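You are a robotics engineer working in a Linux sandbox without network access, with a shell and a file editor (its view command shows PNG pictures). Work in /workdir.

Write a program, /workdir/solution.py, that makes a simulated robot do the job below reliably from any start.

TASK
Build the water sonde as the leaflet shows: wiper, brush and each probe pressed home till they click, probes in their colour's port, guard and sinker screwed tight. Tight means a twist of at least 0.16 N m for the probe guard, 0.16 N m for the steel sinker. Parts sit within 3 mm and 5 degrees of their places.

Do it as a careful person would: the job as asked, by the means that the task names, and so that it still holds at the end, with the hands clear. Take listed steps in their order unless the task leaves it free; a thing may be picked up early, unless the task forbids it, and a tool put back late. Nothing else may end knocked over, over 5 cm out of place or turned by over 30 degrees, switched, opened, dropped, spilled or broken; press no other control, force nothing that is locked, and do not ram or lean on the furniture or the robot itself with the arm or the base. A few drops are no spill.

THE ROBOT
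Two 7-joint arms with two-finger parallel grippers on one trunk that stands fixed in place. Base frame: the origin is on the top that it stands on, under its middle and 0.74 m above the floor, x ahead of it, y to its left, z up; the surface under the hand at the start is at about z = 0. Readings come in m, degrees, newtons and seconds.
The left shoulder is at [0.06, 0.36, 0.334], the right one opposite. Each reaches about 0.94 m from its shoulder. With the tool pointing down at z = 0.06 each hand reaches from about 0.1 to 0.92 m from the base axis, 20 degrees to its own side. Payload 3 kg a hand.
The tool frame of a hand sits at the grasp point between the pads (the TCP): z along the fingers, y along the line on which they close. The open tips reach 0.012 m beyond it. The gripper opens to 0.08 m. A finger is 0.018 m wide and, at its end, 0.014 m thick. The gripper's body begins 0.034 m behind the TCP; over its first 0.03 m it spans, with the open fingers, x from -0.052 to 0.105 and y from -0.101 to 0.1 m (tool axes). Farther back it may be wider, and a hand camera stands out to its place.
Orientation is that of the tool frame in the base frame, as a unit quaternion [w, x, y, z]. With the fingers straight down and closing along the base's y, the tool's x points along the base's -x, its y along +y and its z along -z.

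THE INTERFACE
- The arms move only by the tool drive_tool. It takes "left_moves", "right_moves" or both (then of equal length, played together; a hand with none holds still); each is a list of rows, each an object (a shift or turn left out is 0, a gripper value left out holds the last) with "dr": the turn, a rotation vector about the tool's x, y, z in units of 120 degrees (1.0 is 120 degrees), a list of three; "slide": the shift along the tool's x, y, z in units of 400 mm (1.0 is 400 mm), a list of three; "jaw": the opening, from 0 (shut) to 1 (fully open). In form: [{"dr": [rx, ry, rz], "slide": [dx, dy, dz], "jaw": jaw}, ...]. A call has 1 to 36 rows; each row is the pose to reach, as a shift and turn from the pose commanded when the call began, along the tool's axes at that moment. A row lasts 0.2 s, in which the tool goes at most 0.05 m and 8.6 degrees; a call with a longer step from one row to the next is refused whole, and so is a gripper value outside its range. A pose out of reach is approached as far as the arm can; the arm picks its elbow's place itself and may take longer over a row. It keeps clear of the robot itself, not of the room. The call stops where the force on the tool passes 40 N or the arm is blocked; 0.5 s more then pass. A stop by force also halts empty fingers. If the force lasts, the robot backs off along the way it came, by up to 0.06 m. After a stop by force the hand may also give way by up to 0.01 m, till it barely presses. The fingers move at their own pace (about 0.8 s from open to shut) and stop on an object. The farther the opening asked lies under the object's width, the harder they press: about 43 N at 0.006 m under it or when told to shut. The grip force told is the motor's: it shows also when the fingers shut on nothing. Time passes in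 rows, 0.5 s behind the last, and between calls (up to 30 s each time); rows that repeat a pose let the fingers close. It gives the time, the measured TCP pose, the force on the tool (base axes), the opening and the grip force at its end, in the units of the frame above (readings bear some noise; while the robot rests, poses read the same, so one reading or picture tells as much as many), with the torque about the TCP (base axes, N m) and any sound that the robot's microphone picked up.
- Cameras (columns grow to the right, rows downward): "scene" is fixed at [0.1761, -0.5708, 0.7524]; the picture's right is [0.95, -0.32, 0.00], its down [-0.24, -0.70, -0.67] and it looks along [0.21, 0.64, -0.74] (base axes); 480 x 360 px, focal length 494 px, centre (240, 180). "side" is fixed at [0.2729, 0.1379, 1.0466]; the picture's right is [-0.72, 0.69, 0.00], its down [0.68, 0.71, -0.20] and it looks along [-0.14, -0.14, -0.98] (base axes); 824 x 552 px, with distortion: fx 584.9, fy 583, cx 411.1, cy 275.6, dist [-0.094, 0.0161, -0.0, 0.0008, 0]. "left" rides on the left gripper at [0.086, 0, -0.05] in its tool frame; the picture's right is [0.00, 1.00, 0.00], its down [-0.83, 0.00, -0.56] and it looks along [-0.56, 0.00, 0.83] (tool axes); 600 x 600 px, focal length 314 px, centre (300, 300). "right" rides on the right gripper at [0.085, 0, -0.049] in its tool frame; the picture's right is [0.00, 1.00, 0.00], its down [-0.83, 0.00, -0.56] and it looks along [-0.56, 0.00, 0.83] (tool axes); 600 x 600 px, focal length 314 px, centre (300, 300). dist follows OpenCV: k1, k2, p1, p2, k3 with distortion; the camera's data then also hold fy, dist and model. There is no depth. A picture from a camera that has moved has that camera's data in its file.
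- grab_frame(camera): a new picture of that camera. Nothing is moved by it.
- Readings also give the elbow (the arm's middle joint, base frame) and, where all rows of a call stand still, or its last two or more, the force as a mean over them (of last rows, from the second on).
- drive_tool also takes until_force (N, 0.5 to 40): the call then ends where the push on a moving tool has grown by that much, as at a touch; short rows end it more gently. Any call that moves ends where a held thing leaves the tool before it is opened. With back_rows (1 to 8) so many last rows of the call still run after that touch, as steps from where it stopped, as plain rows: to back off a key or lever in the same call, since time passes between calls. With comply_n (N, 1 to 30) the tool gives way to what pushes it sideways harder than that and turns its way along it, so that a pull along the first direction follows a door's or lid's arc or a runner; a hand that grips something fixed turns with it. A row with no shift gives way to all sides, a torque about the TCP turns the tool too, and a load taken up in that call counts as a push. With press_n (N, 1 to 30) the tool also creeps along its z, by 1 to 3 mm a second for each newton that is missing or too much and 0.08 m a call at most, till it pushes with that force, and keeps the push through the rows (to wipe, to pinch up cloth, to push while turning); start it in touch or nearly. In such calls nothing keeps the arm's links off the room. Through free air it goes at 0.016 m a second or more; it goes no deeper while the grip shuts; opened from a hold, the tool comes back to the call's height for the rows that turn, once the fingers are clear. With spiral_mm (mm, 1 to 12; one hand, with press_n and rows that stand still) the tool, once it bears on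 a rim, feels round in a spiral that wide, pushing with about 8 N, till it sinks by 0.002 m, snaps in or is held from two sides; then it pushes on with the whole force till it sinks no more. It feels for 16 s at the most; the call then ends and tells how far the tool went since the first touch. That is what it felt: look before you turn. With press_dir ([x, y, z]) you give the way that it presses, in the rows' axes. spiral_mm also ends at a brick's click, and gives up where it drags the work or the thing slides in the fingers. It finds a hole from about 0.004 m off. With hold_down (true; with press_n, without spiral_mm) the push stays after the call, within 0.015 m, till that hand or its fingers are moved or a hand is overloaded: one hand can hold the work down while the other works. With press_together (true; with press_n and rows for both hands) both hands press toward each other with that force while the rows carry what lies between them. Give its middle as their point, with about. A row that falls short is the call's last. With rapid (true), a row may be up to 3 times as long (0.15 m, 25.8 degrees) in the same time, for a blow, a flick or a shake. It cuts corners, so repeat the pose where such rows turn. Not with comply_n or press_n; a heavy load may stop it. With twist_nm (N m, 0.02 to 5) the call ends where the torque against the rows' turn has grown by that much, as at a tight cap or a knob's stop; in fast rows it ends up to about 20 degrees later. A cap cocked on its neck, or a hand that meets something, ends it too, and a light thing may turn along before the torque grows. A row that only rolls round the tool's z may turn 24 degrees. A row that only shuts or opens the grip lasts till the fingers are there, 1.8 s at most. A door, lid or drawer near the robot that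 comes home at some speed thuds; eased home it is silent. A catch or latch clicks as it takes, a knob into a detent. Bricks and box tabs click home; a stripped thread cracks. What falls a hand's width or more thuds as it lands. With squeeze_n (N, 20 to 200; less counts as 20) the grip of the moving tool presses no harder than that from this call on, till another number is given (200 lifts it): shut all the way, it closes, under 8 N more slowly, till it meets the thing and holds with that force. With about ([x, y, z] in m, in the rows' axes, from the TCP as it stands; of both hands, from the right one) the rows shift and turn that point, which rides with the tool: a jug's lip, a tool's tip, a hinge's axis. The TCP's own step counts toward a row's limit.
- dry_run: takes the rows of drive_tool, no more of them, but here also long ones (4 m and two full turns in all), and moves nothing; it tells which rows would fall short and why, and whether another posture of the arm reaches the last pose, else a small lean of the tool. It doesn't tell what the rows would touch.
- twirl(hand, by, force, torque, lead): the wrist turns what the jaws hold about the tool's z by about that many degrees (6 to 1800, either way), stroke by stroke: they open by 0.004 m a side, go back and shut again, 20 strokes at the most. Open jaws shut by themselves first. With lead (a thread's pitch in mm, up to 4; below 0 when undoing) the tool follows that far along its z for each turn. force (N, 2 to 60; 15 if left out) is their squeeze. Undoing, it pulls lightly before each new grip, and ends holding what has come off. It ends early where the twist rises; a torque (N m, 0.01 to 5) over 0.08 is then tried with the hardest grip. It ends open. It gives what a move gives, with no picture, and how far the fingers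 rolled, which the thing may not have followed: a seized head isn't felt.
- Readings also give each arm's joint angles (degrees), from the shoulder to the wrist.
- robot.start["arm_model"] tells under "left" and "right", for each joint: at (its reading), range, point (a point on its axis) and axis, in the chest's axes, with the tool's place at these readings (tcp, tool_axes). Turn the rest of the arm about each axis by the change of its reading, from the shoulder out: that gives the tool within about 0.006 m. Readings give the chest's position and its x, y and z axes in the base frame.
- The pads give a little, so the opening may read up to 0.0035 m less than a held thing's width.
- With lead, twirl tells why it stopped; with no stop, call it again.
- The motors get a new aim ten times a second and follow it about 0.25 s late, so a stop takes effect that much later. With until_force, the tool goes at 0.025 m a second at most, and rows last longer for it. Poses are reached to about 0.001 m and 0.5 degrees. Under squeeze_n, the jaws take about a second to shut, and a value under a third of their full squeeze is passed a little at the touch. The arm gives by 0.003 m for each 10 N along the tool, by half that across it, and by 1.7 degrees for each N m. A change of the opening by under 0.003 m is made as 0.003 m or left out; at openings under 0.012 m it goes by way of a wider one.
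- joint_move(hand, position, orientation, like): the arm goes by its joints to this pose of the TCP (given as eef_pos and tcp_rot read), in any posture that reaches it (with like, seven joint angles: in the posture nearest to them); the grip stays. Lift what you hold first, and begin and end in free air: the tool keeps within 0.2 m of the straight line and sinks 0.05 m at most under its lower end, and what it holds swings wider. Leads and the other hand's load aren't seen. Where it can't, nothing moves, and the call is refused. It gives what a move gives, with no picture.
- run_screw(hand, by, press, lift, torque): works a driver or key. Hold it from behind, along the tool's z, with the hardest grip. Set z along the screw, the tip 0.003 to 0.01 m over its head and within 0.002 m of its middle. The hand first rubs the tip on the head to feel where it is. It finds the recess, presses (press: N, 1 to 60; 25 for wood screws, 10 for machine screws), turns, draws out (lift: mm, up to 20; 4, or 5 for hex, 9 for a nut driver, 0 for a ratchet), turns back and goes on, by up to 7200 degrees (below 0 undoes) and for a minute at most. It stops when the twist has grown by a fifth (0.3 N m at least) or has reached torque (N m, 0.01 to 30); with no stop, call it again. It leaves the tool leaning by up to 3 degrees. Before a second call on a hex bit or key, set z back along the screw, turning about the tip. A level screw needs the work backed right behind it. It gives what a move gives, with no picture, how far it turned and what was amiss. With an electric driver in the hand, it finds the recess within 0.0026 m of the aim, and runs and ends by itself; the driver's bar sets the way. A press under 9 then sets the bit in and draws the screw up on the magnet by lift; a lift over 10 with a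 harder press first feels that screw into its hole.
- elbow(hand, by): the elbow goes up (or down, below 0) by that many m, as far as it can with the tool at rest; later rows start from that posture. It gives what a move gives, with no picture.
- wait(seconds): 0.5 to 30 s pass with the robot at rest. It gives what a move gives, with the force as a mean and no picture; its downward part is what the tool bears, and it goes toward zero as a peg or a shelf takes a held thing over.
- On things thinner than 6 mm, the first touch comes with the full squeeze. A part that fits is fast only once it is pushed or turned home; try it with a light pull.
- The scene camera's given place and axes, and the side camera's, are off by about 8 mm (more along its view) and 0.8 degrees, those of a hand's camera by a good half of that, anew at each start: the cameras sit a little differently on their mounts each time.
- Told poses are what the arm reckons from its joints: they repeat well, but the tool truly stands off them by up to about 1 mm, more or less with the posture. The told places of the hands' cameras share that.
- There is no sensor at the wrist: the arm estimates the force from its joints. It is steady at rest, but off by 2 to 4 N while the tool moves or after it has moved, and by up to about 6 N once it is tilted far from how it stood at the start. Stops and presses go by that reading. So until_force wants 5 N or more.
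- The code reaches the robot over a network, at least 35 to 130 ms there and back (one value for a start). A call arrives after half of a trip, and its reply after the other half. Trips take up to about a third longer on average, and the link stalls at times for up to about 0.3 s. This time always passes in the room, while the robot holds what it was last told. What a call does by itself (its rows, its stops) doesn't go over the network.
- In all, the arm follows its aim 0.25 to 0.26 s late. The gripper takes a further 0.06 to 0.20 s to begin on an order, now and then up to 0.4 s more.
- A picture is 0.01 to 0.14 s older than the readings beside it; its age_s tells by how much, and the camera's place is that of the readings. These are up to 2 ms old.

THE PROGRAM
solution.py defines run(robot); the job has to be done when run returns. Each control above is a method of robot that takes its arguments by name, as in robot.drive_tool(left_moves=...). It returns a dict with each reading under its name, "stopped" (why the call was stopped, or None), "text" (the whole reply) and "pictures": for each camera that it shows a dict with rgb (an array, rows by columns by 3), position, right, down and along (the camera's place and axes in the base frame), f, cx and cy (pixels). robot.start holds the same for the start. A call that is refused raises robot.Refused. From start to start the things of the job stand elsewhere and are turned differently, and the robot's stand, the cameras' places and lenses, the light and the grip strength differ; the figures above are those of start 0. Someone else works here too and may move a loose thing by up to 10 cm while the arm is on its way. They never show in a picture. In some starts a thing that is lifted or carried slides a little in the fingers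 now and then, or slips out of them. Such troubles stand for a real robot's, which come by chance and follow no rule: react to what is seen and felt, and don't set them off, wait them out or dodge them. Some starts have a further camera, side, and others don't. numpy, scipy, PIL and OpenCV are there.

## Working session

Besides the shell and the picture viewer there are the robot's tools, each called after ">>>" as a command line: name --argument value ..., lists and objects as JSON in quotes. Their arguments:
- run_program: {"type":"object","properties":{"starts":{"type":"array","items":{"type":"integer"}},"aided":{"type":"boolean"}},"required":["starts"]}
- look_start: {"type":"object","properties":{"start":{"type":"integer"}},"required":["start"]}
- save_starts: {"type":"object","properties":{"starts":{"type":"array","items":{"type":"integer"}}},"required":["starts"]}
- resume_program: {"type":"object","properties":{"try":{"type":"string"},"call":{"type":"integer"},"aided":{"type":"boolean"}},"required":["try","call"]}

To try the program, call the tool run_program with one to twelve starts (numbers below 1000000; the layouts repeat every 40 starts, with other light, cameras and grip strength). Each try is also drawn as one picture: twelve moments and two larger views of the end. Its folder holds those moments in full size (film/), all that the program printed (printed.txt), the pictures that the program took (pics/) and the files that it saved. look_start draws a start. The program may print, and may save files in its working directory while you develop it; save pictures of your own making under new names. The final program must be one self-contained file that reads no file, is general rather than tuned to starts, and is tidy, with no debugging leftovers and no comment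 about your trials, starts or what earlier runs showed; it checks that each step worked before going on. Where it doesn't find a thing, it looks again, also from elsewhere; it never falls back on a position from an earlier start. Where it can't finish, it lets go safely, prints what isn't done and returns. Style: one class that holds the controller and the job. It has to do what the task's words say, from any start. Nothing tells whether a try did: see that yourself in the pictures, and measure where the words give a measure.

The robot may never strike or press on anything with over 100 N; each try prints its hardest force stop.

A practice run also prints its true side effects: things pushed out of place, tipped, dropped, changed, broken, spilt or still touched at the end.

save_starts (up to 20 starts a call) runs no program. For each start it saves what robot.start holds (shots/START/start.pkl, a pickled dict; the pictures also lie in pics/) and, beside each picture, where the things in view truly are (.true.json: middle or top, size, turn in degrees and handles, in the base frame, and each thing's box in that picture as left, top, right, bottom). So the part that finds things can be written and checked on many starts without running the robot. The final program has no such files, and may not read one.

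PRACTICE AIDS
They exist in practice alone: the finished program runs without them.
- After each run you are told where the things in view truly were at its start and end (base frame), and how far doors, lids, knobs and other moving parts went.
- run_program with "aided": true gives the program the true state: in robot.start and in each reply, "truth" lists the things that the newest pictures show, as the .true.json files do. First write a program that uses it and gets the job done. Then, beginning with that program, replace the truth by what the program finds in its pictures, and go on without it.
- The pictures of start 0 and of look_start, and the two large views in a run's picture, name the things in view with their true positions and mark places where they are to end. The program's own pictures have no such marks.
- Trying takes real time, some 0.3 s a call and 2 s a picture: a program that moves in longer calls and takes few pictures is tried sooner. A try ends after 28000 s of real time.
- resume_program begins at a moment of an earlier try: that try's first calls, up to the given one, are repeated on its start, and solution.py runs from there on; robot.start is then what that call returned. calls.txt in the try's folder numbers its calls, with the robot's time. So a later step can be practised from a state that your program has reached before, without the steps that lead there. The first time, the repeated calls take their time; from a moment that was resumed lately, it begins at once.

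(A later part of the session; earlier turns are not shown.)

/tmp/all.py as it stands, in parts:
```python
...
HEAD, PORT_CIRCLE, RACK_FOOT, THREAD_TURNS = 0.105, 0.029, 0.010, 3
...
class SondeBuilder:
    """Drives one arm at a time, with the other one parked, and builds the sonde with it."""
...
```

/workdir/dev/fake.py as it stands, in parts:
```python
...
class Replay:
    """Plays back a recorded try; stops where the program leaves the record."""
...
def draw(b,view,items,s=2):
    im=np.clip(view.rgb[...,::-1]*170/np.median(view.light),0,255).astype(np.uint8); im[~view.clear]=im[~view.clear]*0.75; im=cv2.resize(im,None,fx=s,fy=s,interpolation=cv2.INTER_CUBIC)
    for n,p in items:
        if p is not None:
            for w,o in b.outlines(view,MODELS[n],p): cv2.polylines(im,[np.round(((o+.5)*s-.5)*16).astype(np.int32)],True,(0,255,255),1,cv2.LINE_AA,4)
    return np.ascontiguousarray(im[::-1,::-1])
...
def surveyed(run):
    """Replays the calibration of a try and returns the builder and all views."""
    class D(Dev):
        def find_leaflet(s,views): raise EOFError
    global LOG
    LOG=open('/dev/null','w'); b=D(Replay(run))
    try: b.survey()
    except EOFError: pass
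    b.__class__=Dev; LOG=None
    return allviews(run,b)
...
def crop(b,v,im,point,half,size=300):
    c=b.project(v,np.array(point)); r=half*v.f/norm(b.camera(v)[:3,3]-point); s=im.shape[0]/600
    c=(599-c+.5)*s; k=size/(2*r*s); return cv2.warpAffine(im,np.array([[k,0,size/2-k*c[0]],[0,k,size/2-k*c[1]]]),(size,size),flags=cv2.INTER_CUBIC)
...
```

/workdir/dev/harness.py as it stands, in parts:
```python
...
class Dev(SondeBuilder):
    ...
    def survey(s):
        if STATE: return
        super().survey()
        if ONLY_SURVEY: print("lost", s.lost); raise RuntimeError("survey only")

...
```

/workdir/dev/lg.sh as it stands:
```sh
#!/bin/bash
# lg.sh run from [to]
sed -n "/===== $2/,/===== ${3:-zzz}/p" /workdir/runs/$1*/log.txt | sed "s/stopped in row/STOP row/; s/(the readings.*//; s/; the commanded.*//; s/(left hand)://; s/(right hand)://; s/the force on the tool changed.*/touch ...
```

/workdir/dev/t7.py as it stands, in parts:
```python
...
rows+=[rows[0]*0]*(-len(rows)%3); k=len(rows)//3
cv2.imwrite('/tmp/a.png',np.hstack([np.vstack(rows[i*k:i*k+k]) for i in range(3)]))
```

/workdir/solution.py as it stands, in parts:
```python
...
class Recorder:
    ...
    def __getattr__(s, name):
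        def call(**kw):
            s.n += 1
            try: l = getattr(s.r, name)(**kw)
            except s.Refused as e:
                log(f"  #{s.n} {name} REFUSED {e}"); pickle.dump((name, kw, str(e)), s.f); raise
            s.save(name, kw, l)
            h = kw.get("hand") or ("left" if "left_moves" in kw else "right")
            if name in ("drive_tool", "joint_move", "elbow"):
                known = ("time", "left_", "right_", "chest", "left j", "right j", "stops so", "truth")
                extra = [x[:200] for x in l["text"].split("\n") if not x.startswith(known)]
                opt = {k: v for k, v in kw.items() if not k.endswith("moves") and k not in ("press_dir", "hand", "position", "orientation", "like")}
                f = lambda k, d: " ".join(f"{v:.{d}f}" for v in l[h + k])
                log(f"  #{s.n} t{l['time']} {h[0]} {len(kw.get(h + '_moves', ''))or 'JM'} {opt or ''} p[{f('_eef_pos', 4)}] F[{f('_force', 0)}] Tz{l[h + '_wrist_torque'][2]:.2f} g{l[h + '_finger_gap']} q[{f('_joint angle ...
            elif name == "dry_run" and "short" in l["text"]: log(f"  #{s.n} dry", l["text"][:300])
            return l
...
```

>>> run_program --starts '[100,101,102,103,104,105,106,107,108,109,110,111]' --aided true

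```text
start 100: the program ran to its end; ended at 682 s after 404 calls; force stops 0; side effects: none; picture: runs/032_start100/film.png
truly, at the start (base frame, m): wiper motor middle [0.241, 0.125, 0.052], turned -126.0 degrees; acidity probe middle [0.311, 0.137, 0.047], turned -126.0 degrees; conductivity probe middle [0.3, 0.206, 0.047], turned -126.0 degrees; oxygen probe middle [0.282, 0.096, 0.047], turned -126.0 degrees; turbidity probe middle [0.271, 0.166, 0.047], turned -126.0 degrees; nitrate probe middle [0.34, 0.177, 0.047], turned -126.0 degrees; wiper brush middle [0.397, -0.261, 0.008], turned -26.0 degrees; probe guard middle [0.571, -0.336, 0.043], turned 142.0 degrees; steel sinker middle [0.292, -0.229, 0.011], turned 87.0 degrees; leaflet middle [0.561, 0.007, 0.133], turned -83.0 degrees
truly, at the end (base frame, m): wiper motor middle [0.29, -0.1, 0.135], turned 79.0 degrees; acidity probe middle [0.262, -0.1, 0.13], turned 157.0 degrees; conductivity probe middle [0.281, -0.127, 0.13], turned -73.0 degrees; oxygen probe middle [0.313, -0.117, 0.13], turned 152.0 degrees; turbidity probe middle [0.313, -0.083, 0.13], turned 130.0 degrees; nitrate probe middle [0.281, -0.072, 0.13], turned 171.0 degrees; wiper brush middle [0.29, -0.099, 0.176], turned 90.0 degrees; probe guard middle [0.29, -0.1, 0.161], turned -153.0 degrees; steel sinker middle [0.29, -0.1, 0.225], turned 105.0 degrees; leaflet middle [0.604, 0.64, 0.133], turned -90.0 degrees
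Trouble with the purple probe: it slipped out of the fingers
Trouble with the guard: the fingers missed it
The sonde is built.
time 681.9

start 101: the program ran to its end; ended at 567 s after 347 calls; force stops 0; side effects: none; picture: runs/032_start101/film.png
truly, at the start (base frame, m): wiper motor middle [0.285, 0.148, 0.052], turned -79.0 degrees; acidity probe middle [0.324, 0.206, 0.047], turned -79.0 degrees; conductivity probe middle [0.265, 0.246, 0.047], turned -79.0 degrees; oxygen probe middle [0.334, 0.157, 0.047], turned -79.0 degrees; turbidity probe middle [0.275, 0.197, 0.047], turned -79.0 degrees; nitrate probe middle [0.314, 0.255, 0.047], turned -79.0 degrees; wiper brush middle [0.434, 0.142, 0.008], turned 25.0 degrees; probe guard middle [0.435, -0.071, 0.043], turned 21.0 degrees; steel sinker middle [0.456, -0.208, 0.011], turned 104.0 degrees; leaflet middle [0.611, 0.02, 0.133], turned -90.0 degrees; extraction cartridge middle [0.295, 0.441, 0.047], turned -90.0 degrees; bleed knob middle [0.39, 0.46, 0.01], turned -90.0 degrees; extraction cartridge middle [0.295, 0.487, 0.047], turned -90.0 degrees; vacuum gauge middle [0.4, 0.55, 0.017], turned -90.0 degrees; extraction cartridge middle [0.295, 0.533, 0.047], turned -90.0 degrees; flow valve middle [0.245, 0.441, 0.025], turned -90.0 degrees
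truly, at the end (base frame, m): wiper motor middle [0.29, 0.0, 0.135], turned -52.0 degrees; acidity probe middle [0.261, 0.0, 0.13], turned -26.0 degrees; conductivity probe middle [0.282, -0.027, 0.13], turned -161.0 degrees; oxygen probe middle [0.314, -0.017, 0.13], turned -25.0 degrees; turbidity probe middle [0.314, 0.017, 0.13], turned -43.0 degrees; nitrate probe middle [0.282, 0.027, 0.13], turned 29.0 degrees; wiper brush middle [0.29, 0.0, 0.176], turned 90.0 degrees; probe guard middle [0.29, 0.0, 0.161], turned 160.0 degrees; steel sinker middle [0.29, 0.0, 0.225], turned -164.0 degrees; leaflet middle [0.604, 0.74, 0.133], turned -90.0 degrees
The sonde is built.
time 567.1

start 102: the program ran to its end; ended at 778 s after 438 calls; force stops 0; side effects: none; picture: runs/032_start102/film.png
truly, at the start (base frame, m): wiper motor middle [0.377, 0.077, 0.052], turned -93.0 degrees; acidity probe middle [0.429, 0.124, 0.047], turned -93.0 degrees; conductivity probe middle [0.382, 0.177, 0.047], turned -93.0 degrees; oxygen probe middle [0.426, 0.074, 0.047], turned -93.0 degrees; turbidity probe middle [0.379, 0.127, 0.047], turned -93.0 degrees; nitrate probe middle [0.432, 0.174, 0.047], turned -93.0 degrees; wiper brush middle [0.208, -0.013, 0.008], turned 107.0 degrees; probe guard middle [0.394, -0.123, 0.043], turned -1.0 degrees; steel sinker middle [0.231, -0.128, 0.011], turned 1.0 degrees; leaflet middle [0.604, -0.038, 0.133], turned -91.0 degrees; bleed knob middle [0.39, 0.46, 0.01], turned -90.0 degrees; probe block middle [0.404, 0.126, 0.011], turned -93.0 degrees; vacuum gauge middle [0.4, 0.55, 0.017], turned -90.0 degrees; extraction cartridge middle [0.295, 0.441, 0.047], turned -90.0 degrees; extraction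 cartridge middle [0.295, 0.487, 0.047], turned -90.0 degrees; extraction cartridge middle [0.295, 0.533, 0.047], turned -90.0 degrees
truly, at the end (base frame, m): wiper motor middle [0.29, 0.0, 0.135], turned 6.0 degrees; acidity probe middle [0.261, 0.0, 0.13], turned -22.0 degrees; conductivity probe middle [0.281, -0.028, 0.13], turned -157.0 degrees; oxygen probe middle [0.313, -0.017, 0.13], turned -22.0 degrees; turbidity probe middle [0.314, 0.017, 0.13], turned 139.0 degrees; nitrate probe middle [0.281, 0.028, 0.13], turned 58.0 degrees; wiper brush middle [0.29, 0.001, 0.176], turned -90.0 degrees; probe guard middle [0.29, 0.0, 0.161], turned 80.0 degrees; steel sinker middle [0.29, 0.0, 0.225], turned -148.0 degrees
Trouble with the brush: the fingers missed it
Trouble with the brush: the hand met something on its way down
The sonde is built.
time 778.2

start 103: the program ran to its end; ended at 562 s after 332 calls; force stops 0; side effects: none; picture: runs/032_start103/film.png
truly, at the start (base frame, m): wiper motor middle [0.252, 0.1, 0.052], turned -69.0 degrees; acidity probe middle [0.281, 0.164, 0.047], turned -69.0 degrees; conductivity probe middle [0.216, 0.193, 0.047], turned -69.0 degrees; oxygen probe middle [0.298, 0.117, 0.047], turned -69.0 degrees; turbidity probe middle [0.234, 0.146, 0.047], turned -69.0 degrees; nitrate probe middle [0.263, 0.211, 0.047], turned -69.0 degrees; wiper brush middle [0.352, -0.053, 0.008], turned 61.0 degrees; probe guard middle [0.111, -0.169, 0.043], turned 135.0 degrees; steel sinker middle [0.361, -0.181, 0.011], turned 40.0 degrees; leaflet middle [0.549, 0.018, 0.133], turned -92.0 degrees; bleed knob middle [0.34, 0.41, 0.01], turned -90.0 degrees; extraction cartridge middle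 [0.245, 0.391, 0.047], turned -90.0 degrees; probe block middle [0.257, 0.155, 0.011], turned -69.0 degrees; vacuum gauge middle [0.35, 0.5, 0.017], turned -90.0 degrees; extraction cartridge middle [0.245, 0.437, 0.047], turned -90.0 degrees; extraction cartridge middle [0.245, 0.483, 0.047], turned -90.0 degrees
truly, at the end (base frame, m): wiper motor middle [0.24, -0.05, 0.135], turned 115.0 degrees; acidity probe middle [0.21, -0.05, 0.13], turned 180.0 degrees; conductivity probe middle [0.23, -0.078, 0.13], turned -147.0 degrees; oxygen probe middle [0.264, -0.067, 0.13], turned -35.0 degrees; turbidity probe middle [0.264, -0.032, 0.13], turned -44.0 degrees; nitrate probe middle [0.231, -0.022, 0.13], turned 39.0 degrees; wiper brush middle [0.241, -0.049, 0.176], turned -90.0 degrees; probe guard middle [0.24, -0.05, 0.161], turned -76.0 degrees; steel sinker middle [0.24, -0.05, 0.225], turned 125.0 degrees; leaflet middle [0.554, 0.69, 0.133], turned -90.0 degrees
The sonde is built.
time 562.2

start 104: the program ran to its end; ended at 632 s after 386 calls; force stops 1, the hardest at 40 N; side effects: none; picture: runs/032_start104/film.png
truly, at the start (base frame, m): wiper motor middle [0.305, 0.205, 0.052], turned -81.0 degrees; acidity probe middle [0.346, 0.263, 0.047], turned -81.0 degrees; conductivity probe middle [0.289, 0.304, 0.047], turned -81.0 degrees; oxygen probe middle [0.355, 0.213, 0.047], turned -81.0 degrees; turbidity probe middle [0.297, 0.255, 0.047], turned -81.0 degrees; nitrate probe middle [0.338, 0.312, 0.047], turned -81.0 degrees; wiper brush middle [0.52, -0.253, 0.008], turned 133.0 degrees; probe guard middle [0.193, 0.096, 0.043], turned 92.0 degrees; steel sinker middle [0.31, -0.096, 0.011], turned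 133.0 degrees; bleed knob middle [0.39, 0.46, 0.01], turned -90.0 degrees; vacuum gauge middle [0.4, 0.55, 0.017], turned -90.0 degrees; extraction cartridge middle [0.295, 0.441, 0.047], turned -90.0 degrees; extraction cartridge middle [0.295, 0.533, 0.047], turned -90.0 degrees; extraction cartridge middle [0.295, 0.579, 0.047], turned -90.0 degrees; leaflet middle [0.548, 0.103, 0.133], turned -104.0 degrees; probe block middle [0.322, 0.259, 0.011], turned -81.0 degrees
truly, at the end (base frame, m): wiper motor middle [0.29, 0.0, 0.135], turned -99.0 degrees; acidity probe middle [0.261, 0.0, 0.13], turned 159.0 degrees; conductivity probe middle [0.281, -0.028, 0.13], turned -166.0 degrees; oxygen probe middle [0.313, -0.016, 0.13], turned 148.0 degrees; turbidity probe middle [0.314, 0.017, 0.13], turned -48.0 degrees; nitrate probe middle [0.282, 0.028, 0.13], turned -135.0 degrees; wiper brush middle [0.29, 0.001, 0.176], turned -90.0 degrees; probe guard middle [0.29, 0.0, 0.161], turned -60.0 degrees; steel sinker middle [0.29, 0.0, 0.225], turned -142.0 degrees; leaflet middle [0.604, 0.74, 0.133], turned -90.0 degrees
Trouble with the guard: the fingers missed it
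The sonde is built.
time 632.4

start 105: the program ran to its end; ended at 38 s after 28 calls; force stops 0; side effects: none; picture: runs/032_start105/film.png
truly, at the start (base frame, m): wiper motor middle [0.227, 0.093, 0.052], turned -89.0 degrees; acidity probe middle [0.275, 0.144, 0.047], turned -89.0 degrees; conductivity probe middle [0.224, 0.193, 0.047], turned -89.0 degrees; oxygen probe middle [0.276, 0.094, 0.047], turned -89.0 degrees; turbidity probe middle [0.225, 0.143, 0.047], turned -89.0 degrees; nitrate probe middle [0.274, 0.194, 0.047], turned -89.0 degrees; wiper brush middle [0.364, -0.272, 0.008], turned 126.0 degrees; probe guard middle [0.182, -0.124, 0.043], turned -1.0 degrees; steel sinker middle [0.424, 0.028, 0.011], turned -122.0 degrees; leaflet middle [0.597, -0.08, 0.133], turned -87.0 degrees; bleed knob middle [0.39, 0.36, 0.01], turned -90.0 degrees; extraction cartridge middle [0.295, 0.341, 0.047], turned -90.0 degrees; vacuum gauge middle [0.4, 0.45, 0.017], turned -90.0 degrees; extraction cartridge middle [0.295, 0.387, 0.047], turned -90.0 degrees; extraction cartridge middle [0.295, 0.433, 0.047], turned -90.0 degrees; flow valve middle [0.245, 0.341, 0.025], turned -90.0 degrees
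truly, at the end (base frame, m): wiper motor middle [0.227, 0.093, 0.052], turned -89.0 degrees; acidity probe middle [0.275, 0.144, 0.047], turned -89.0 degrees; conductivity probe middle [0.224, 0.193, 0.047], turned -89.0 degrees; oxygen probe middle [0.276, 0.094, 0.047], turned -89.0 degrees; turbidity probe middle [0.225, 0.143, 0.047], turned -89.0 degrees; nitrate probe middle [0.274, 0.194, 0.047], turned -89.0 degrees; wiper brush middle [0.364, -0.272, 0.008], turned 126.0 degrees; probe guard middle [0.182, -0.124, 0.043], turned -1.0 degrees; steel sinker middle [0.424, 0.028, 0.011], turned -122.0 degrees
Stopped (the port rings are not seen clearly). Not built in: wiper, red probe, yellow probe, green probe, blue probe, purple probe, brush, guard, sinker
time 38.0

start 106: the program ran to its end; ended at 371 s after 233 calls; force stops 5, the hardest at 40 N; side effects: sp cartridge blue tipped; sp cartridge blue on the floor; sp cartridge blue was pushed out of place; sp cartridge blue was dropped, not set down; picture: runs/032_start106/film.png
truly, at the start (base frame, m): wiper motor middle [0.184, 0.095, 0.052], turned -84.0 degrees; acidity probe middle [0.229, 0.149, 0.047], turned -84.0 degrees; conductivity probe middle [0.175, 0.194, 0.047], turned -84.0 degrees; oxygen probe middle [0.234, 0.1, 0.047], turned -84.0 degrees; turbidity probe middle [0.18, 0.145, 0.047], turned -84.0 degrees; nitrate probe middle [0.224, 0.199, 0.047], turned -84.0 degrees; wiper brush middle [0.453, 0.176, 0.008], turned 37.0 degrees; probe guard middle [0.188, -0.019, 0.043], turned -1.0 degrees; steel sinker middle [0.196, -0.226, 0.011], turned 65.0 degrees; leaflet middle [0.515, -0.112, 0.133], turned -94.0 degrees; extraction cartridge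 middle [0.295, 0.441, 0.047], turned -90.0 degrees; bleed knob middle [0.39, 0.46, 0.01], turned -90.0 degrees; extraction cartridge middle [0.295, 0.487, 0.047], turned -90.0 degrees; flow valve middle [0.245, 0.441, 0.025], turned -90.0 degrees; extraction cartridge middle [0.295, 0.533, 0.047], turned -90.0 degrees
truly, at the end (base frame, m): wiper motor middle [0.29, 0.0, 0.135], turned -137.0 degrees; acidity probe middle [0.23, 0.15, 0.047], turned -85.0 degrees; conductivity probe middle [-0.016, 0.243, 0.007], turned -24.0 degrees; oxygen probe middle [0.235, 0.102, 0.047], turned -88.0 degrees; turbidity probe middle [0.18, 0.146, 0.047], turned -85.0 degrees; nitrate probe middle [0.226, 0.2, 0.047], turned -85.0 degrees; wiper brush middle [0.453, 0.176, 0.008], turned 37.0 degrees; probe guard middle [0.188, -0.019, 0.043], turned -1.0 degrees; steel sinker middle [0.196, -0.226, 0.011], turned 65.0 degrees; extraction cartridge middle [0.294, 0.533, 0.047], turned -91.0 degrees; extraction cartridge middle [0.294, 0.441, 0.047], turned -90.0 degrees; extraction cartridge middle [0.295, 0.579, 0.047], turned -90.0 degrees; flow valve middle [0.245, 0.487, 0.025], turned -90.0 degrees; flow valve middle [0.245, 0.533, 0.025], turned -90.0 degrees; flow valve middle [0.245, 0.441, 0.025], turned -90.0 degrees; flow valve middle [0.245, 0.579, 0.025], turned -90.0 degrees
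Trouble with the red probe: it slipped out of the fingers
Trouble with the red probe: stopped in row 3 (left hand): the force on the tool passed its limit at 40 N (the readings are from after the stop); the commanded pose is now the measured one
Trouble with the red probe: stopped in row 10 (left hand): the force on the tool passed its limit at 40 N (the readings are from after the stop); the commanded pose is now the measured one
Trouble with the red probe: stopped in row 3 (left hand): the force on the tool passed its limit at 40 N (the readings are from after the stop); the commanded pose is now the measured one
Trouble with the red probe: stopped in row 13 (left hand): the force on the tool passed its limit at 40 N (the readings are from after the stop); the commanded pose is now the measured one
Trouble with the red probe: the hand met something on its way down
Trouble with the red probe: the hand met something on its way down
Trouble with the red probe: the hand met something on its way down
Trouble with the red probe: stopped in row 11 (left hand): the force on the tool passed its limit at 40 N (the readings are from after the stop); the commanded pose is now the measured one
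Trouble with the red probe: the hand met something on its way down
Stopped (red probe: the hand met something on its way down). Not built in: red probe, yellow probe, green probe, blue probe, purple probe, brush, guard, sinker
time 371.1

start 107: the program ran to its end; ended at 564 s after 332 calls; force stops 1, the hardest at 40 N; side effects: none; picture: runs/032_start107/film.png
truly, at the start (base frame, m): wiper motor middle [0.162, 0.091, 0.052], turned -71.0 degrees; acidity probe middle [0.193, 0.155, 0.047], turned -71.0 degrees; conductivity probe middle [0.129, 0.186, 0.047], turned -71.0 degrees; oxygen probe middle [0.209, 0.108, 0.047], turned -71.0 degrees; turbidity probe middle [0.146, 0.139, 0.047], turned -71.0 degrees; nitrate probe middle [0.177, 0.202, 0.047], turned -71.0 degrees; wiper brush middle [0.268, -0.197, 0.008], turned -61.0 degrees; probe guard middle [0.428, -0.189, 0.043], turned -13.0 degrees; steel sinker middle [0.356, -0.345, 0.011], turned -132.0 degrees; leaflet middle [0.61, 0.007, 0.133], turned -89.0 degrees
truly, at the end (base frame, m): wiper motor middle [0.291, 0.0, 0.135], turned 2.0 degrees; acidity probe middle [0.262, 0.0, 0.13], turned -7.0 degrees; conductivity probe middle [0.281, -0.028, 0.13], turned -150.0 degrees; oxygen probe middle [0.314, -0.016, 0.13], turned -1.0 degrees; turbidity probe middle [0.313, 0.017, 0.13], turned -63.0 degrees; nitrate probe middle [0.281, 0.028, 0.13], turned -99.0 degrees; wiper brush middle [0.291, 0.0, 0.176], turned 90.0 degrees; probe guard middle [0.29, 0.0, 0.161], turned -66.0 degrees; steel sinker middle [0.29, 0.0, 0.225], turned -29.0 degrees
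The sonde is built.
time 564.0

start 108: the program ran to its end; ended at 535 s after 325 calls; force stops 0; side effects: none; picture: runs/032_start108/film.png
truly, at the start (base frame, m): wiper motor middle [0.159, 0.217, 0.052], turned -127.0 degrees; acidity probe middle [0.229, 0.227, 0.047], turned -127.0 degrees; conductivity probe middle [0.219, 0.297, 0.047], turned -127.0 degrees; oxygen probe middle [0.198, 0.187, 0.047], turned -127.0 degrees; turbidity probe middle [0.189, 0.257, 0.047], turned -127.0 degrees; nitrate probe middle [0.259, 0.266, 0.047], turned -127.0 degrees; wiper brush middle [0.455, -0.288, 0.008], turned 87.0 degrees; probe guard middle [0.376, -0.124, 0.043], turned -69.0 degrees; steel sinker middle [0.137, -0.178, 0.011], turned 67.0 degrees; leaflet middle [0.604, 0.018, 0.133], turned -91.0 degrees; bleed knob middle [0.39, 0.46, 0.01], turned -90.0 degrees; extraction cartridge middle [0.295, 0.441, 0.047], turned -90.0 degrees; vacuum gauge middle [0.4, 0.55, 0.017], turned -90.0 degrees; extraction cartridge middle [0.295, 0.487, 0.047], turned -90.0 degrees; extraction cartridge middle [0.295, 0.533, 0.047], turned -90.0 degrees; flow valve middle [0.245, 0.441, 0.025], turned -90.0 degrees
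truly, at the end (base frame, m): wiper motor middle [0.29, 0.0, 0.135], turned -65.0 degrees; acidity probe middle [0.262, 0.0, 0.13], turned -52.0 degrees; conductivity probe middle [0.281, -0.027, 0.13], turned 142.0 degrees; oxygen probe middle [0.314, -0.017, 0.13], turned -52.0 degrees; turbidity probe middle [0.314, 0.017, 0.13], turned -26.0 degrees; nitrate probe middle [0.281, 0.028, 0.13], turned -153.0 degrees; wiper brush middle [0.29, 0.0, 0.176], turned 90.0 degrees; probe guard middle [0.29, 0.0, 0.161], turned 86.0 degrees; steel sinker middle [0.29, 0.0, 0.225], turned 111.0 degrees
The sonde is built.
time 535.0

start 109: the program ran to its end; ended at 663 s after 390 calls; force stops 0; side effects: none; picture: runs/032_start109/film.png
truly, at the start (base frame, m): wiper motor middle [0.223, 0.043, 0.052], turned -122.0 degrees; acidity probe middle [0.292, 0.06, 0.047], turned -122.0 degrees; conductivity probe middle [0.275, 0.129, 0.047], turned -122.0 degrees; oxygen probe middle [0.265, 0.017, 0.047], turned -122.0 degrees; turbidity probe middle [0.249, 0.086, 0.047], turned -122.0 degrees; nitrate probe middle [0.318, 0.102, 0.047], turned -122.0 degrees; wiper brush middle [0.395, -0.026, 0.008], turned -74.0 degrees; probe guard middle [0.296, -0.352, 0.043], turned -57.0 degrees; steel sinker middle [0.127, -0.088, 0.011], turned -85.0 degrees; leaflet middle [0.523, -0.043, 0.133], turned -90.0 degrees; extraction cartridge middle [0.295, 0.341, 0.047], turned -90.0 degrees; bleed knob middle [0.39, 0.36, 0.01], turned -90.0 degrees; probe block middle [0.27, 0.073, 0.011], turned -122.0 degrees; extraction cartridge middle [0.295, 0.387, 0.047], turned -90.0 degrees; flow valve middle [0.245, 0.341, 0.025], turned -90.0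 degrees; vacuum gauge middle [0.4, 0.45, 0.017], turned -90.0 degrees
truly, at the end (base frame, m): wiper motor middle [0.29, -0.1, 0.135], turned -175.0 degrees; acidity probe middle [0.261, -0.1, 0.13], turned -14.0 degrees; conductivity probe middle [0.281, -0.128, 0.13], turned -157.0 degrees; oxygen probe middle [0.314, -0.117, 0.13], turned 158.0 degrees; turbidity probe middle [0.314, -0.082, 0.13], turned -40.0 degrees; nitrate probe middle [0.281, -0.073, 0.13], turned -15.0 degrees; wiper brush middle [0.291, -0.1, 0.176], turned -90.0 degrees; probe guard middle [0.29, -0.1, 0.161], turned -53.0 degrees; steel sinker middle [0.29, -0.1, 0.225], turned -12.0 degrees
The sonde is built.
time 662.8

start 110: the program ran to its end; ended at 626 s after 378 calls; force stops 0; side effects: none; picture: runs/032_start110/film.png
truly, at the start (base frame, m): wiper motor middle [0.19, 0.165, 0.052], turned -113.0 degrees; acidity probe middle [0.256, 0.191, 0.047], turned -113.0 degrees; conductivity probe middle [0.229, 0.257, 0.047], turned -113.0 degrees; oxygen probe middle [0.236, 0.145, 0.047], turned -113.0 degrees; turbidity probe middle [0.209, 0.211, 0.047], turned -113.0 degrees; nitrate probe middle [0.275, 0.238, 0.047], turned -113.0 degrees; wiper brush middle [0.302, -0.155, 0.008], turned 18.0 degrees; probe guard middle [0.405, 0.152, 0.043], turned 68.0 degrees; steel sinker middle [0.182, -0.283, 0.011], turned -18.0 degrees; leaflet middle [0.612, 0.012, 0.133], turned -89.0 degrees; bleed knob middle [0.39, 0.46, 0.01], turned -90.0 degrees; vacuum gauge middle [0.4, 0.55, 0.017], turned -90.0 degrees; extraction cartridge middle [0.295, 0.441, 0.047], turned -90.0 degrees; extraction cartridge middle [0.295, 0.487, 0.047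], turned -90.0 degrees; extraction cartridge middle [0.295, 0.533, 0.047], turned -90.0 degrees
truly, at the end (base frame, m): wiper motor middle [0.29, 0.0, 0.135], turned -93.0 degrees; acidity probe middle [0.261, 0.0, 0.13], turned -161.0 degrees; conductivity probe middle [0.281, -0.028, 0.13], turned -145.0 degrees; oxygen probe middle [0.313, -0.017, 0.13], turned 170.0 degrees; turbidity probe middle [0.313, 0.017, 0.13], turned 136.0 degrees; nitrate probe middle [0.281, 0.028, 0.13], turned -5.0 degrees; wiper brush middle [0.29, 0.0, 0.176], turned 90.0 degrees; probe guard middle [0.29, 0.0, 0.161], turned -18.0 degrees; steel sinker middle [0.29, 0.0, 0.225], turned -68.0 degrees
Trouble with the brush: it is not where it was
Trouble with the sinker: the hand met something on its way down
Trouble with the sinker: stopped in row 6 (left hand): the arm was blocked; the commanded pose is now the measured one
The sonde is built.
time 626.3

start 111: the program ran to its end; ended at 777 s after 452 calls; force stops 0; side effects: none; picture: runs/032_start111/film.png
truly, at the start (base frame, m): wiper motor middle [0.236, 0.126, 0.052], turned -91.0 degrees; acidity probe middle [0.287, 0.175, 0.047], turned -91.0 degrees; conductivity probe middle [0.237, 0.226, 0.047], turned -91.0 degrees; oxygen probe middle [0.286, 0.125, 0.047], turned -91.0 degrees; turbidity probe middle [0.237, 0.176, 0.047], turned -91.0 degrees; nitrate probe middle [0.287, 0.225, 0.047], turned -91.0 degrees; wiper brush middle [0.307, -0.119, 0.008], turned 176.0 degrees; probe guard middle [0.337, -0.351, 0.043], turned -104.0 degrees; steel sinker middle [0.155, -0.14, 0.011], turned 174.0 degrees; leaflet middle [0.591, -0.041, 0.133], turned -87.0 degrees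; extraction cartridge middle [0.295, 0.441, 0.047], turned -90.0 degrees; bleed knob middle [0.39, 0.46, 0.01], turned -90.0 degrees; extraction cartridge middle [0.295, 0.487, 0.047], turned -90.0 degrees; flow valve middle [0.245, 0.441, 0.025], turned -90.0 degrees; vacuum gauge middle [0.4, 0.55, 0.017], turned -90.0 degrees
truly, at the end (base frame, m): wiper motor middle [0.29, 0.0, 0.135], turned 18.0 degrees; acidity probe middle [0.261, 0.0, 0.13], turned 177.0 degrees; conductivity probe middle [0.282, -0.026, 0.13], turned -156.0 degrees; oxygen probe middle [0.314, -0.017, 0.13], turned 160.0 degrees; turbidity probe middle [0.314, 0.017, 0.13], turned 142.0 degrees; nitrate probe middle [0.281, 0.028, 0.13], turned 17.0 degrees; wiper brush middle [0.289, 0.0, 0.176], turned -89.0 degrees; probe guard middle [0.29, 0.0, 0.161], turned -80.0 degrees; steel sinker middle [0.29, 0.0, 0.225], turned 160.0 degrees
Trouble with the guard: it slipped out of the fingers
Trouble with the guard: it slipped out of the fingers
Trouble with the guard: the hand met something on its way down
The sonde is built.
time 777.2
```

```bash
cd /workdir; sed -i 's/ head pan.*//' runs/03*/log.txt; sed -i 's/"stops so", "truth")/"stops so", "truth", "head pan")/' dev/harness.py; cut -c1-150 runs/032_start105/log.txt; W=150 dev/lg.sh 032_start106 red | grep -v "^note\|F\[.\{1,9\}\] Tz[-0-9.]* g0.08 " | head -60; (cd dev; python sl.py 032 | grep -v "twist_nm\|press_n" | cut -c1-170)
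```

```text
  #1 t2.0 r 3  p[0.5169 -0.2112 0.4498] F[0 -0 1] Tz0.03 g0.0799 q[13 -15 5 117 1 77 17]
  #2 t4.5 r JM  p[0.4138 -0.6775 0.4669] F[-0 -0 0] Tz0.04 g0.0799 q[32 -38 -56 115 -31 86 -2]
  #4 t7.2 l 10  p[0.2704 0.2197 0.4297] F[3 -3 0] Tz0.02 g0.0799 q[14 -52 10 145 11 96 20]
  #7 t9.9 l 9  p[0.2705 0.0003 0.4310] F[-0 -1 0] Tz0.04 g0.0799 q[17 -27 32 126 22 85 42]
  #9 t11.3 l 1  p[0.2707 0.0003 0.4500] F[-0 -2 -1] Tz-0.09 g0.0799 q[17 -27 31 123 21 88 42]
  #10 t13.5 l JM  p[0.2806 -0.0662 0.4501] F[1 -0 -2] Tz-0.04 g0.0799 q[3 -25 50 117 19 80 -16]
  #12 t15.8 l 8  p[0.2946 -0.0955 0.2494] F[1 -3 -2] Tz0.03 g0.0799 q[-5 0 67 131 -0 49 0]
  #14 t17.7 l 5  p[0.2797 -0.0670 0.4500] F[-1 -2 -4] Tz0.11 g0.0799 q[3 -25 50 117 19 80 -16]
  #15 t20.9 l JM  p[0.2702 -0.0716 0.4500] F[1 -3 -1] Tz0.11 g0.0799 q[65 -15 -1 118 -0 77 82]
  #17 t23.6 l 10  p[0.2824 -0.0983 0.1697] F[-0 -3 1] Tz0.20 g0.0799 q[62 8 2 135 -0 37 81]
  #20 t27.5 l 14  p[0.2874 -0.1322 0.1702] F[1 -1 -0] Tz0.08 g0.0799 q[58 13 7 129 -3 39 5]
  #23 t31.6 l 15  p[0.3373 -0.1159 0.2396] F[-0 -1 -2] Tz-0.11 g0.0799 q[45 7 15 124 -2 49 -86]
  #26 t35.6 l 15  p[0.2954 -0.1049 0.1800] F[1 -1 1] Tz-0.08 g0.0799 q[40 9 23 133 -6 39 -165]
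  #28 t38.0 l 7  p[0.2959 -0.1051 0.4508] F[2 -1 -1] Tz0.06 g0.0799 q[38 -8 24 110 3 78 -172]
===== red probe after call 72
plan red probe 0 right tilt 0 w 0.014 cost 2.5 2.4s
  #74 t108.3 r 11  p[0.1755 0.1955 0.1158] F[0 -2 0] Tz-0.14 g0.0299 q[64 23 14 124 -9 34 -51]
hover red probe #75 r0.90 d [-2.8 -0.9  0. ] err[-2.4 0.2 0.0] yaw 0.0 true -84.0 tilt 0
  #76 t110.2 r 6 {uf: 8} p[0.1728 0.1941 0.0964] F[1 -1 1] Tz0.11 g0.0299 q[67 25 12 124 -9 32 -50]
  #77 t112.3 r 8 {uf: 8} p[0.1725 0.1944 0.0660] F[-0 -1 -0] Tz-0.05 g0.0299 q[68 29 10 123 -11 29 -49]
  #78 t113.5 r 1  p[0.1726 0.1944 0.0660] F[-0 -1 -0] Tz-0.04 g0.0138 q[68 29 10 123 -11 29 -49]
  #79 t114.4 r 2  p[0.1725 0.1937 0.1162] F[0 -2 -2] Tz-0.07 g0.0138 q[66 22 13 124 -9 34 -50]
  #81 t115.2 r 12  p[0.1725 0.1939 0.1160] F[0 -2 -1] Tz-0.07 g0.0 q[66 22 13 124 -9 34 -50] STOP row 1  the held thing left the tool
RECOVER red probe
  #82 t116.3 r 1  p[0.1725 0.1939 0.1160] F[0 -2 -1] Tz-0.08 g0.0221 q[66 22 13 124 -9 34 -50]
  #83 t117.4 r 3  p[0.1722 0.1939 0.2167] F[-1 -2 -1] Tz-0.20 g0.0221 q[63 12 16 122 -4 46 -53]
  #85 t120.9 r 11  p[0.2223 0.1835 0.3294] F[-0 -1 -2] Tz-0.02 g0.0798 q[64 9 11 105 -3 75 -3]
  #88 t122.2 r 3  p[0.2191 0.2043 0.3297] F[-1 -1 -0] Tz-0.10 g0.0798 q[64 15 11 97 -4 82 -2]
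find purple probe [86, 89] r0.66 err[-1.5 -0.2 0.0] yaw 0.0 true -85.0 tilt 0
find red probe [86, 89] r0.00 
  #91 t125.9 r 9  p[0.1608 0.1372 0.1577] F[-1 -0 -1] Tz0.01 g0.0798 q[61 10 18 136 -5 35 -38]
  #94 t129.4 r 14  p[0.1714 0.1646 0.1566] F[-0 -2 -2] Tz-0.11 g0.0798 q[54 15 24 130 -9 37 -115]
  #97 t134.7 r 22  p[0.1333 0.1450 0.1564] F[-1 -1 -1] Tz-0.13 g0.0798 q[71 10 10 136 -4 35 37]
  #98 t135.8 r 3  p[0.1327 0.1438 0.1566] F[0 -1 -2] Tz0.00 g0.0798 q[72 10 10 135 -3 35 44]
find red probe [92, 95, 99] r0.00 
find red probe [92, 95, 99] r0.00 
  #101 t138.6 r 10  p[0.2216 0.1814 0.4309] F[-1 0 -1] Tz-0.11 g0.0798 q[63 7 12 93 -2 90 -4]
  #104 t140.0 r 3  p[0.2196 0.2043 0.4295] F[0 -1 -1] Tz-0.03 g0.0798 q[69 14 6 85 -2 94 -3]
find purple probe [102, 105] r0.60 err[-1.0 -0.9 0.0] yaw 0.0 true -85.0 tilt 0
find red probe [102, 105] r0.68 err[256.8 230.3 40.0] yaw 0.0 true -24.0 tilt 90
  #107 t144.5 r 9  p[0.2914 0.3852 0.2725] F[1 -0 -2] Tz-0.01 g0.0798 q[68 53 11 48 -9 81 -44]
  #109 t145.7 r 10  p[0.2911 0.3841 0.3254] F[-2 0 -1] Tz-0.05 g0.0798 q[70 58 9 30 -8 92 -45] right hand out of reach, approached as far as the arm c
  #110 t149.6 r JM  p[0.4131 -0.6774 0.4671] F[1 0 -1] Tz-0.13 g0.0798 q[32 -38 -56 115 -31 86 -2]
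find red probe [108, 114, 118] r0.34 err[261.2 244.9 40.0] yaw 0.0 true -24.0 tilt 90
find red probe [108, 114, 118] r0.34 err[264.0 241.7 -0.1] yaw 127.9 true -24.0 tilt 90
held red probe #108 r0.72 d [ -1.2  -0.2 -15.4] err[260.7 244.9 24.6] yaw -0.0 true -24.0 tilt 90
held red probe #108 r0.48 d [-3.5  4.7 32.9] err[263.3 242.9 15.1] yaw 127.8 true -24.0 tilt 90
held red probe #108 r0.72 d [-0.1  0.3 -0.3] err[260.9 245.0 24.3] yaw -0.0 true -24.0 tilt 90
held red probe #108 r0.72 d [-0.4 -0.   0.3] err[260.9 244.9 34.2] yaw -148.8 true -24.0 tilt 90
plan red probe 0 None 0.1s
plan red probe 9 left tilt 130 w 0.014 cost 6.7 1.3s
  #120 t168.9 l 14  p[0.2456 0.4878 0.0740] F[1 2 10] Tz-0.13 g0.0304 q[-25 11 3 156 -20 62 -5]
hover red probe #121 r0.68 d [7.8 4.2 0. ] err[268.7 249.1 34.2] yaw -148.8 true -24.0 tilt 90
  #123 t170.6 l 3  p[0.2519 0.4914 0.0758] F[0 0 3] Tz0.03 g0.0304 q[-25 12 2 153 -19 65 -6] STOP row 3  the force on the tool passed its limit at 40 
RECOVER red probe
  #124 t171.7 l 3  p[0.2510 0.4915 0.1765] F[2 -0 0] Tz-0.25 g0.0304 q[-24 -6 3 154 -16 81 -12]
plan red probe 0 None 0.1s
plan red probe 9 left tilt 130 w 0.014 cost 6.7 1.8s
  #126 t177.0 l 10  p[0.2462 0.4886 0.0954] F[1 0 5] Tz-0.34 g0.0304 q[-32 9 -6 153 6 68 2] STOP row 10  the force on the tool passed its limit at 40 
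RECOVER red probe
  #127 t178.2 l 3  p[0.2462 0.4887 0.1944] F[3 0 1] Tz-0.26 g0.0304 q[-32 -8 -7 152 4 86 4]
plan red probe 0 None 0.2s
plan red probe 9 left tilt 130 w 0.014 cost 6.9 1.8s
  #129 t183.5 l 10  p[0.2445 0.4884 0.0742] F[2 -1 3] Tz-0.42 g0.0304 q[-38 9 -14 159 34 61 6]
hover red probe #130 r0.66 d [1.3 9.9 0. ] err[262.2 254.8 34.2] yaw -148.8 true -24.0 tilt 90
  #132 t185.2 l 3  p[0.2466 0.4975 0.0757] F[2 0 2] Tz-0.56 g0.0304 q[-38 11 -15 157 33 63 7] STOP row 3  the force on the tool passed its limit at 40
RECOVER red probe
  #133 t186.4 l 3  p[0.2467 0.4968 0.1756] F[3 0 2] Tz-0.41 g0.0304 q[-39 -10 -18 160 23 77 20]
plan red probe 0 None 0.1s
plan red probe 9 left tilt 130 w 0.014 cost 7.6 2.4s
  #134 t191.5 l 7  p[0.2735 0.5327 0.4501] F[3 -0 2] Tz-0.53 g0.0304 q[-39 -27 -17 131 23 116 41]
  #135 t194.3 l JM  p[0.3329 0.5037 0.4498] F[-2 0 0] Tz-0.26 g0.0304 q[1 -29 -3 134 -37 110 -48]
  #137 t197.8 l 13  p[0.2461 0.4867 0.0947] F[-1 1 2] Tz-0.08 g0.0304 q[-3 0 -7 167 -47 58 -13] STOP row 13  the force on the tool passed its limit at
RECOVER red probe
032_start100
   #149 purple probe d2 dt1.0 z0.07>0.12 d[-1  0 50] gap0.0 at[0.341, 0.178, 0.047] tilt0 
   #208 brush d22 dt6.2 z0.06>0.22 d[1 0 3] gap0.0137 at[0.292, -0.099, 0.208] tilt0 
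032_start101

032_start102

032_start103
032_start104
   #262 guard d14['until_force'] dt13.5 z0.05>0.05 d[ 4 -1 -3] gap0.013 at[0.489, -0.258, 0.073] tilt6 
032_start105

032_start106

032_start107

032_start108

032_start109
   #267 guard d22 dt6.3 z0.09>0.17 d[3 2 0] gap0.0313 at[0.418, -0.321, 0.131] tilt36 
032_start110

032_start111
   #183 brush d19 dt10.5 z0.45>0.22 d[ 0 -1  4] gap0.0671 at[0.292, 0.002, 0.207] tilt0 
   #275 guard d12 dt3.0 z0.17>0.30 d[-63 106 208] gap0.0 at[0.436, -0.016, 0.043] tilt90 
```

```bash
cd /workdir/dev && cat > t5.py <<'EOF'
from fake import *
import fake; fake.LOG=open('/dev/null','w')
class D(Dev):
    def find(s,name,views,*a):
        r,p=SondeBuilder.find(s,name,views,*a); print(views[0].n,name[:3],round(r,2),end='; '); s.v=views[0]; V[views[0].n]=views[0]; P.setdefault(views[0].n,[]).append((name,p)); return r,p
V={};P={}
b=D(Replay('032_start105'))
try: b.survey()
except Exception as e: print(repr(e))
print(b.casts)
cv2.imwrite('/tmp/a.png',np.hstack([crop(b,v,draw(b,v,P[n],3),np.array([0.29,-0.1,HEAD]),0.05,230) for n,v in V.items()]))
EOF
python t5.py
```

```text
8 red 0.79; 8 yel 0.76; 8 gre 0.78; 8 blu 0.78; 8 pur 0.77; 13 red 0.8; 13 yel 0.8; 13 gre 0.8; 13 blu 0.79; 13 pur 0.8; 18 red 0.11; 18 yel 0.12; 18 gre 0.11; 18 blu 0.11; 18 pur 0.11; 21 red 0.78; 21 yel 0.78; 21 gre 0.77; 21 blu 0.76; 21 pur 0.76; 24 red 0.12; 24 yel 0.11; 24 gre 0.11; 24 blu 0.12; 24 pur 0.11; 27 red 0.09; 27 yel 0.09; 27 gre 0.09; 27 blu 0.09; 27 pur 0.09; RuntimeError('the port rings are not seen clearly')
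{'left': array([1.0156, 1.0014, 0.9833], dtype=float32)}
```

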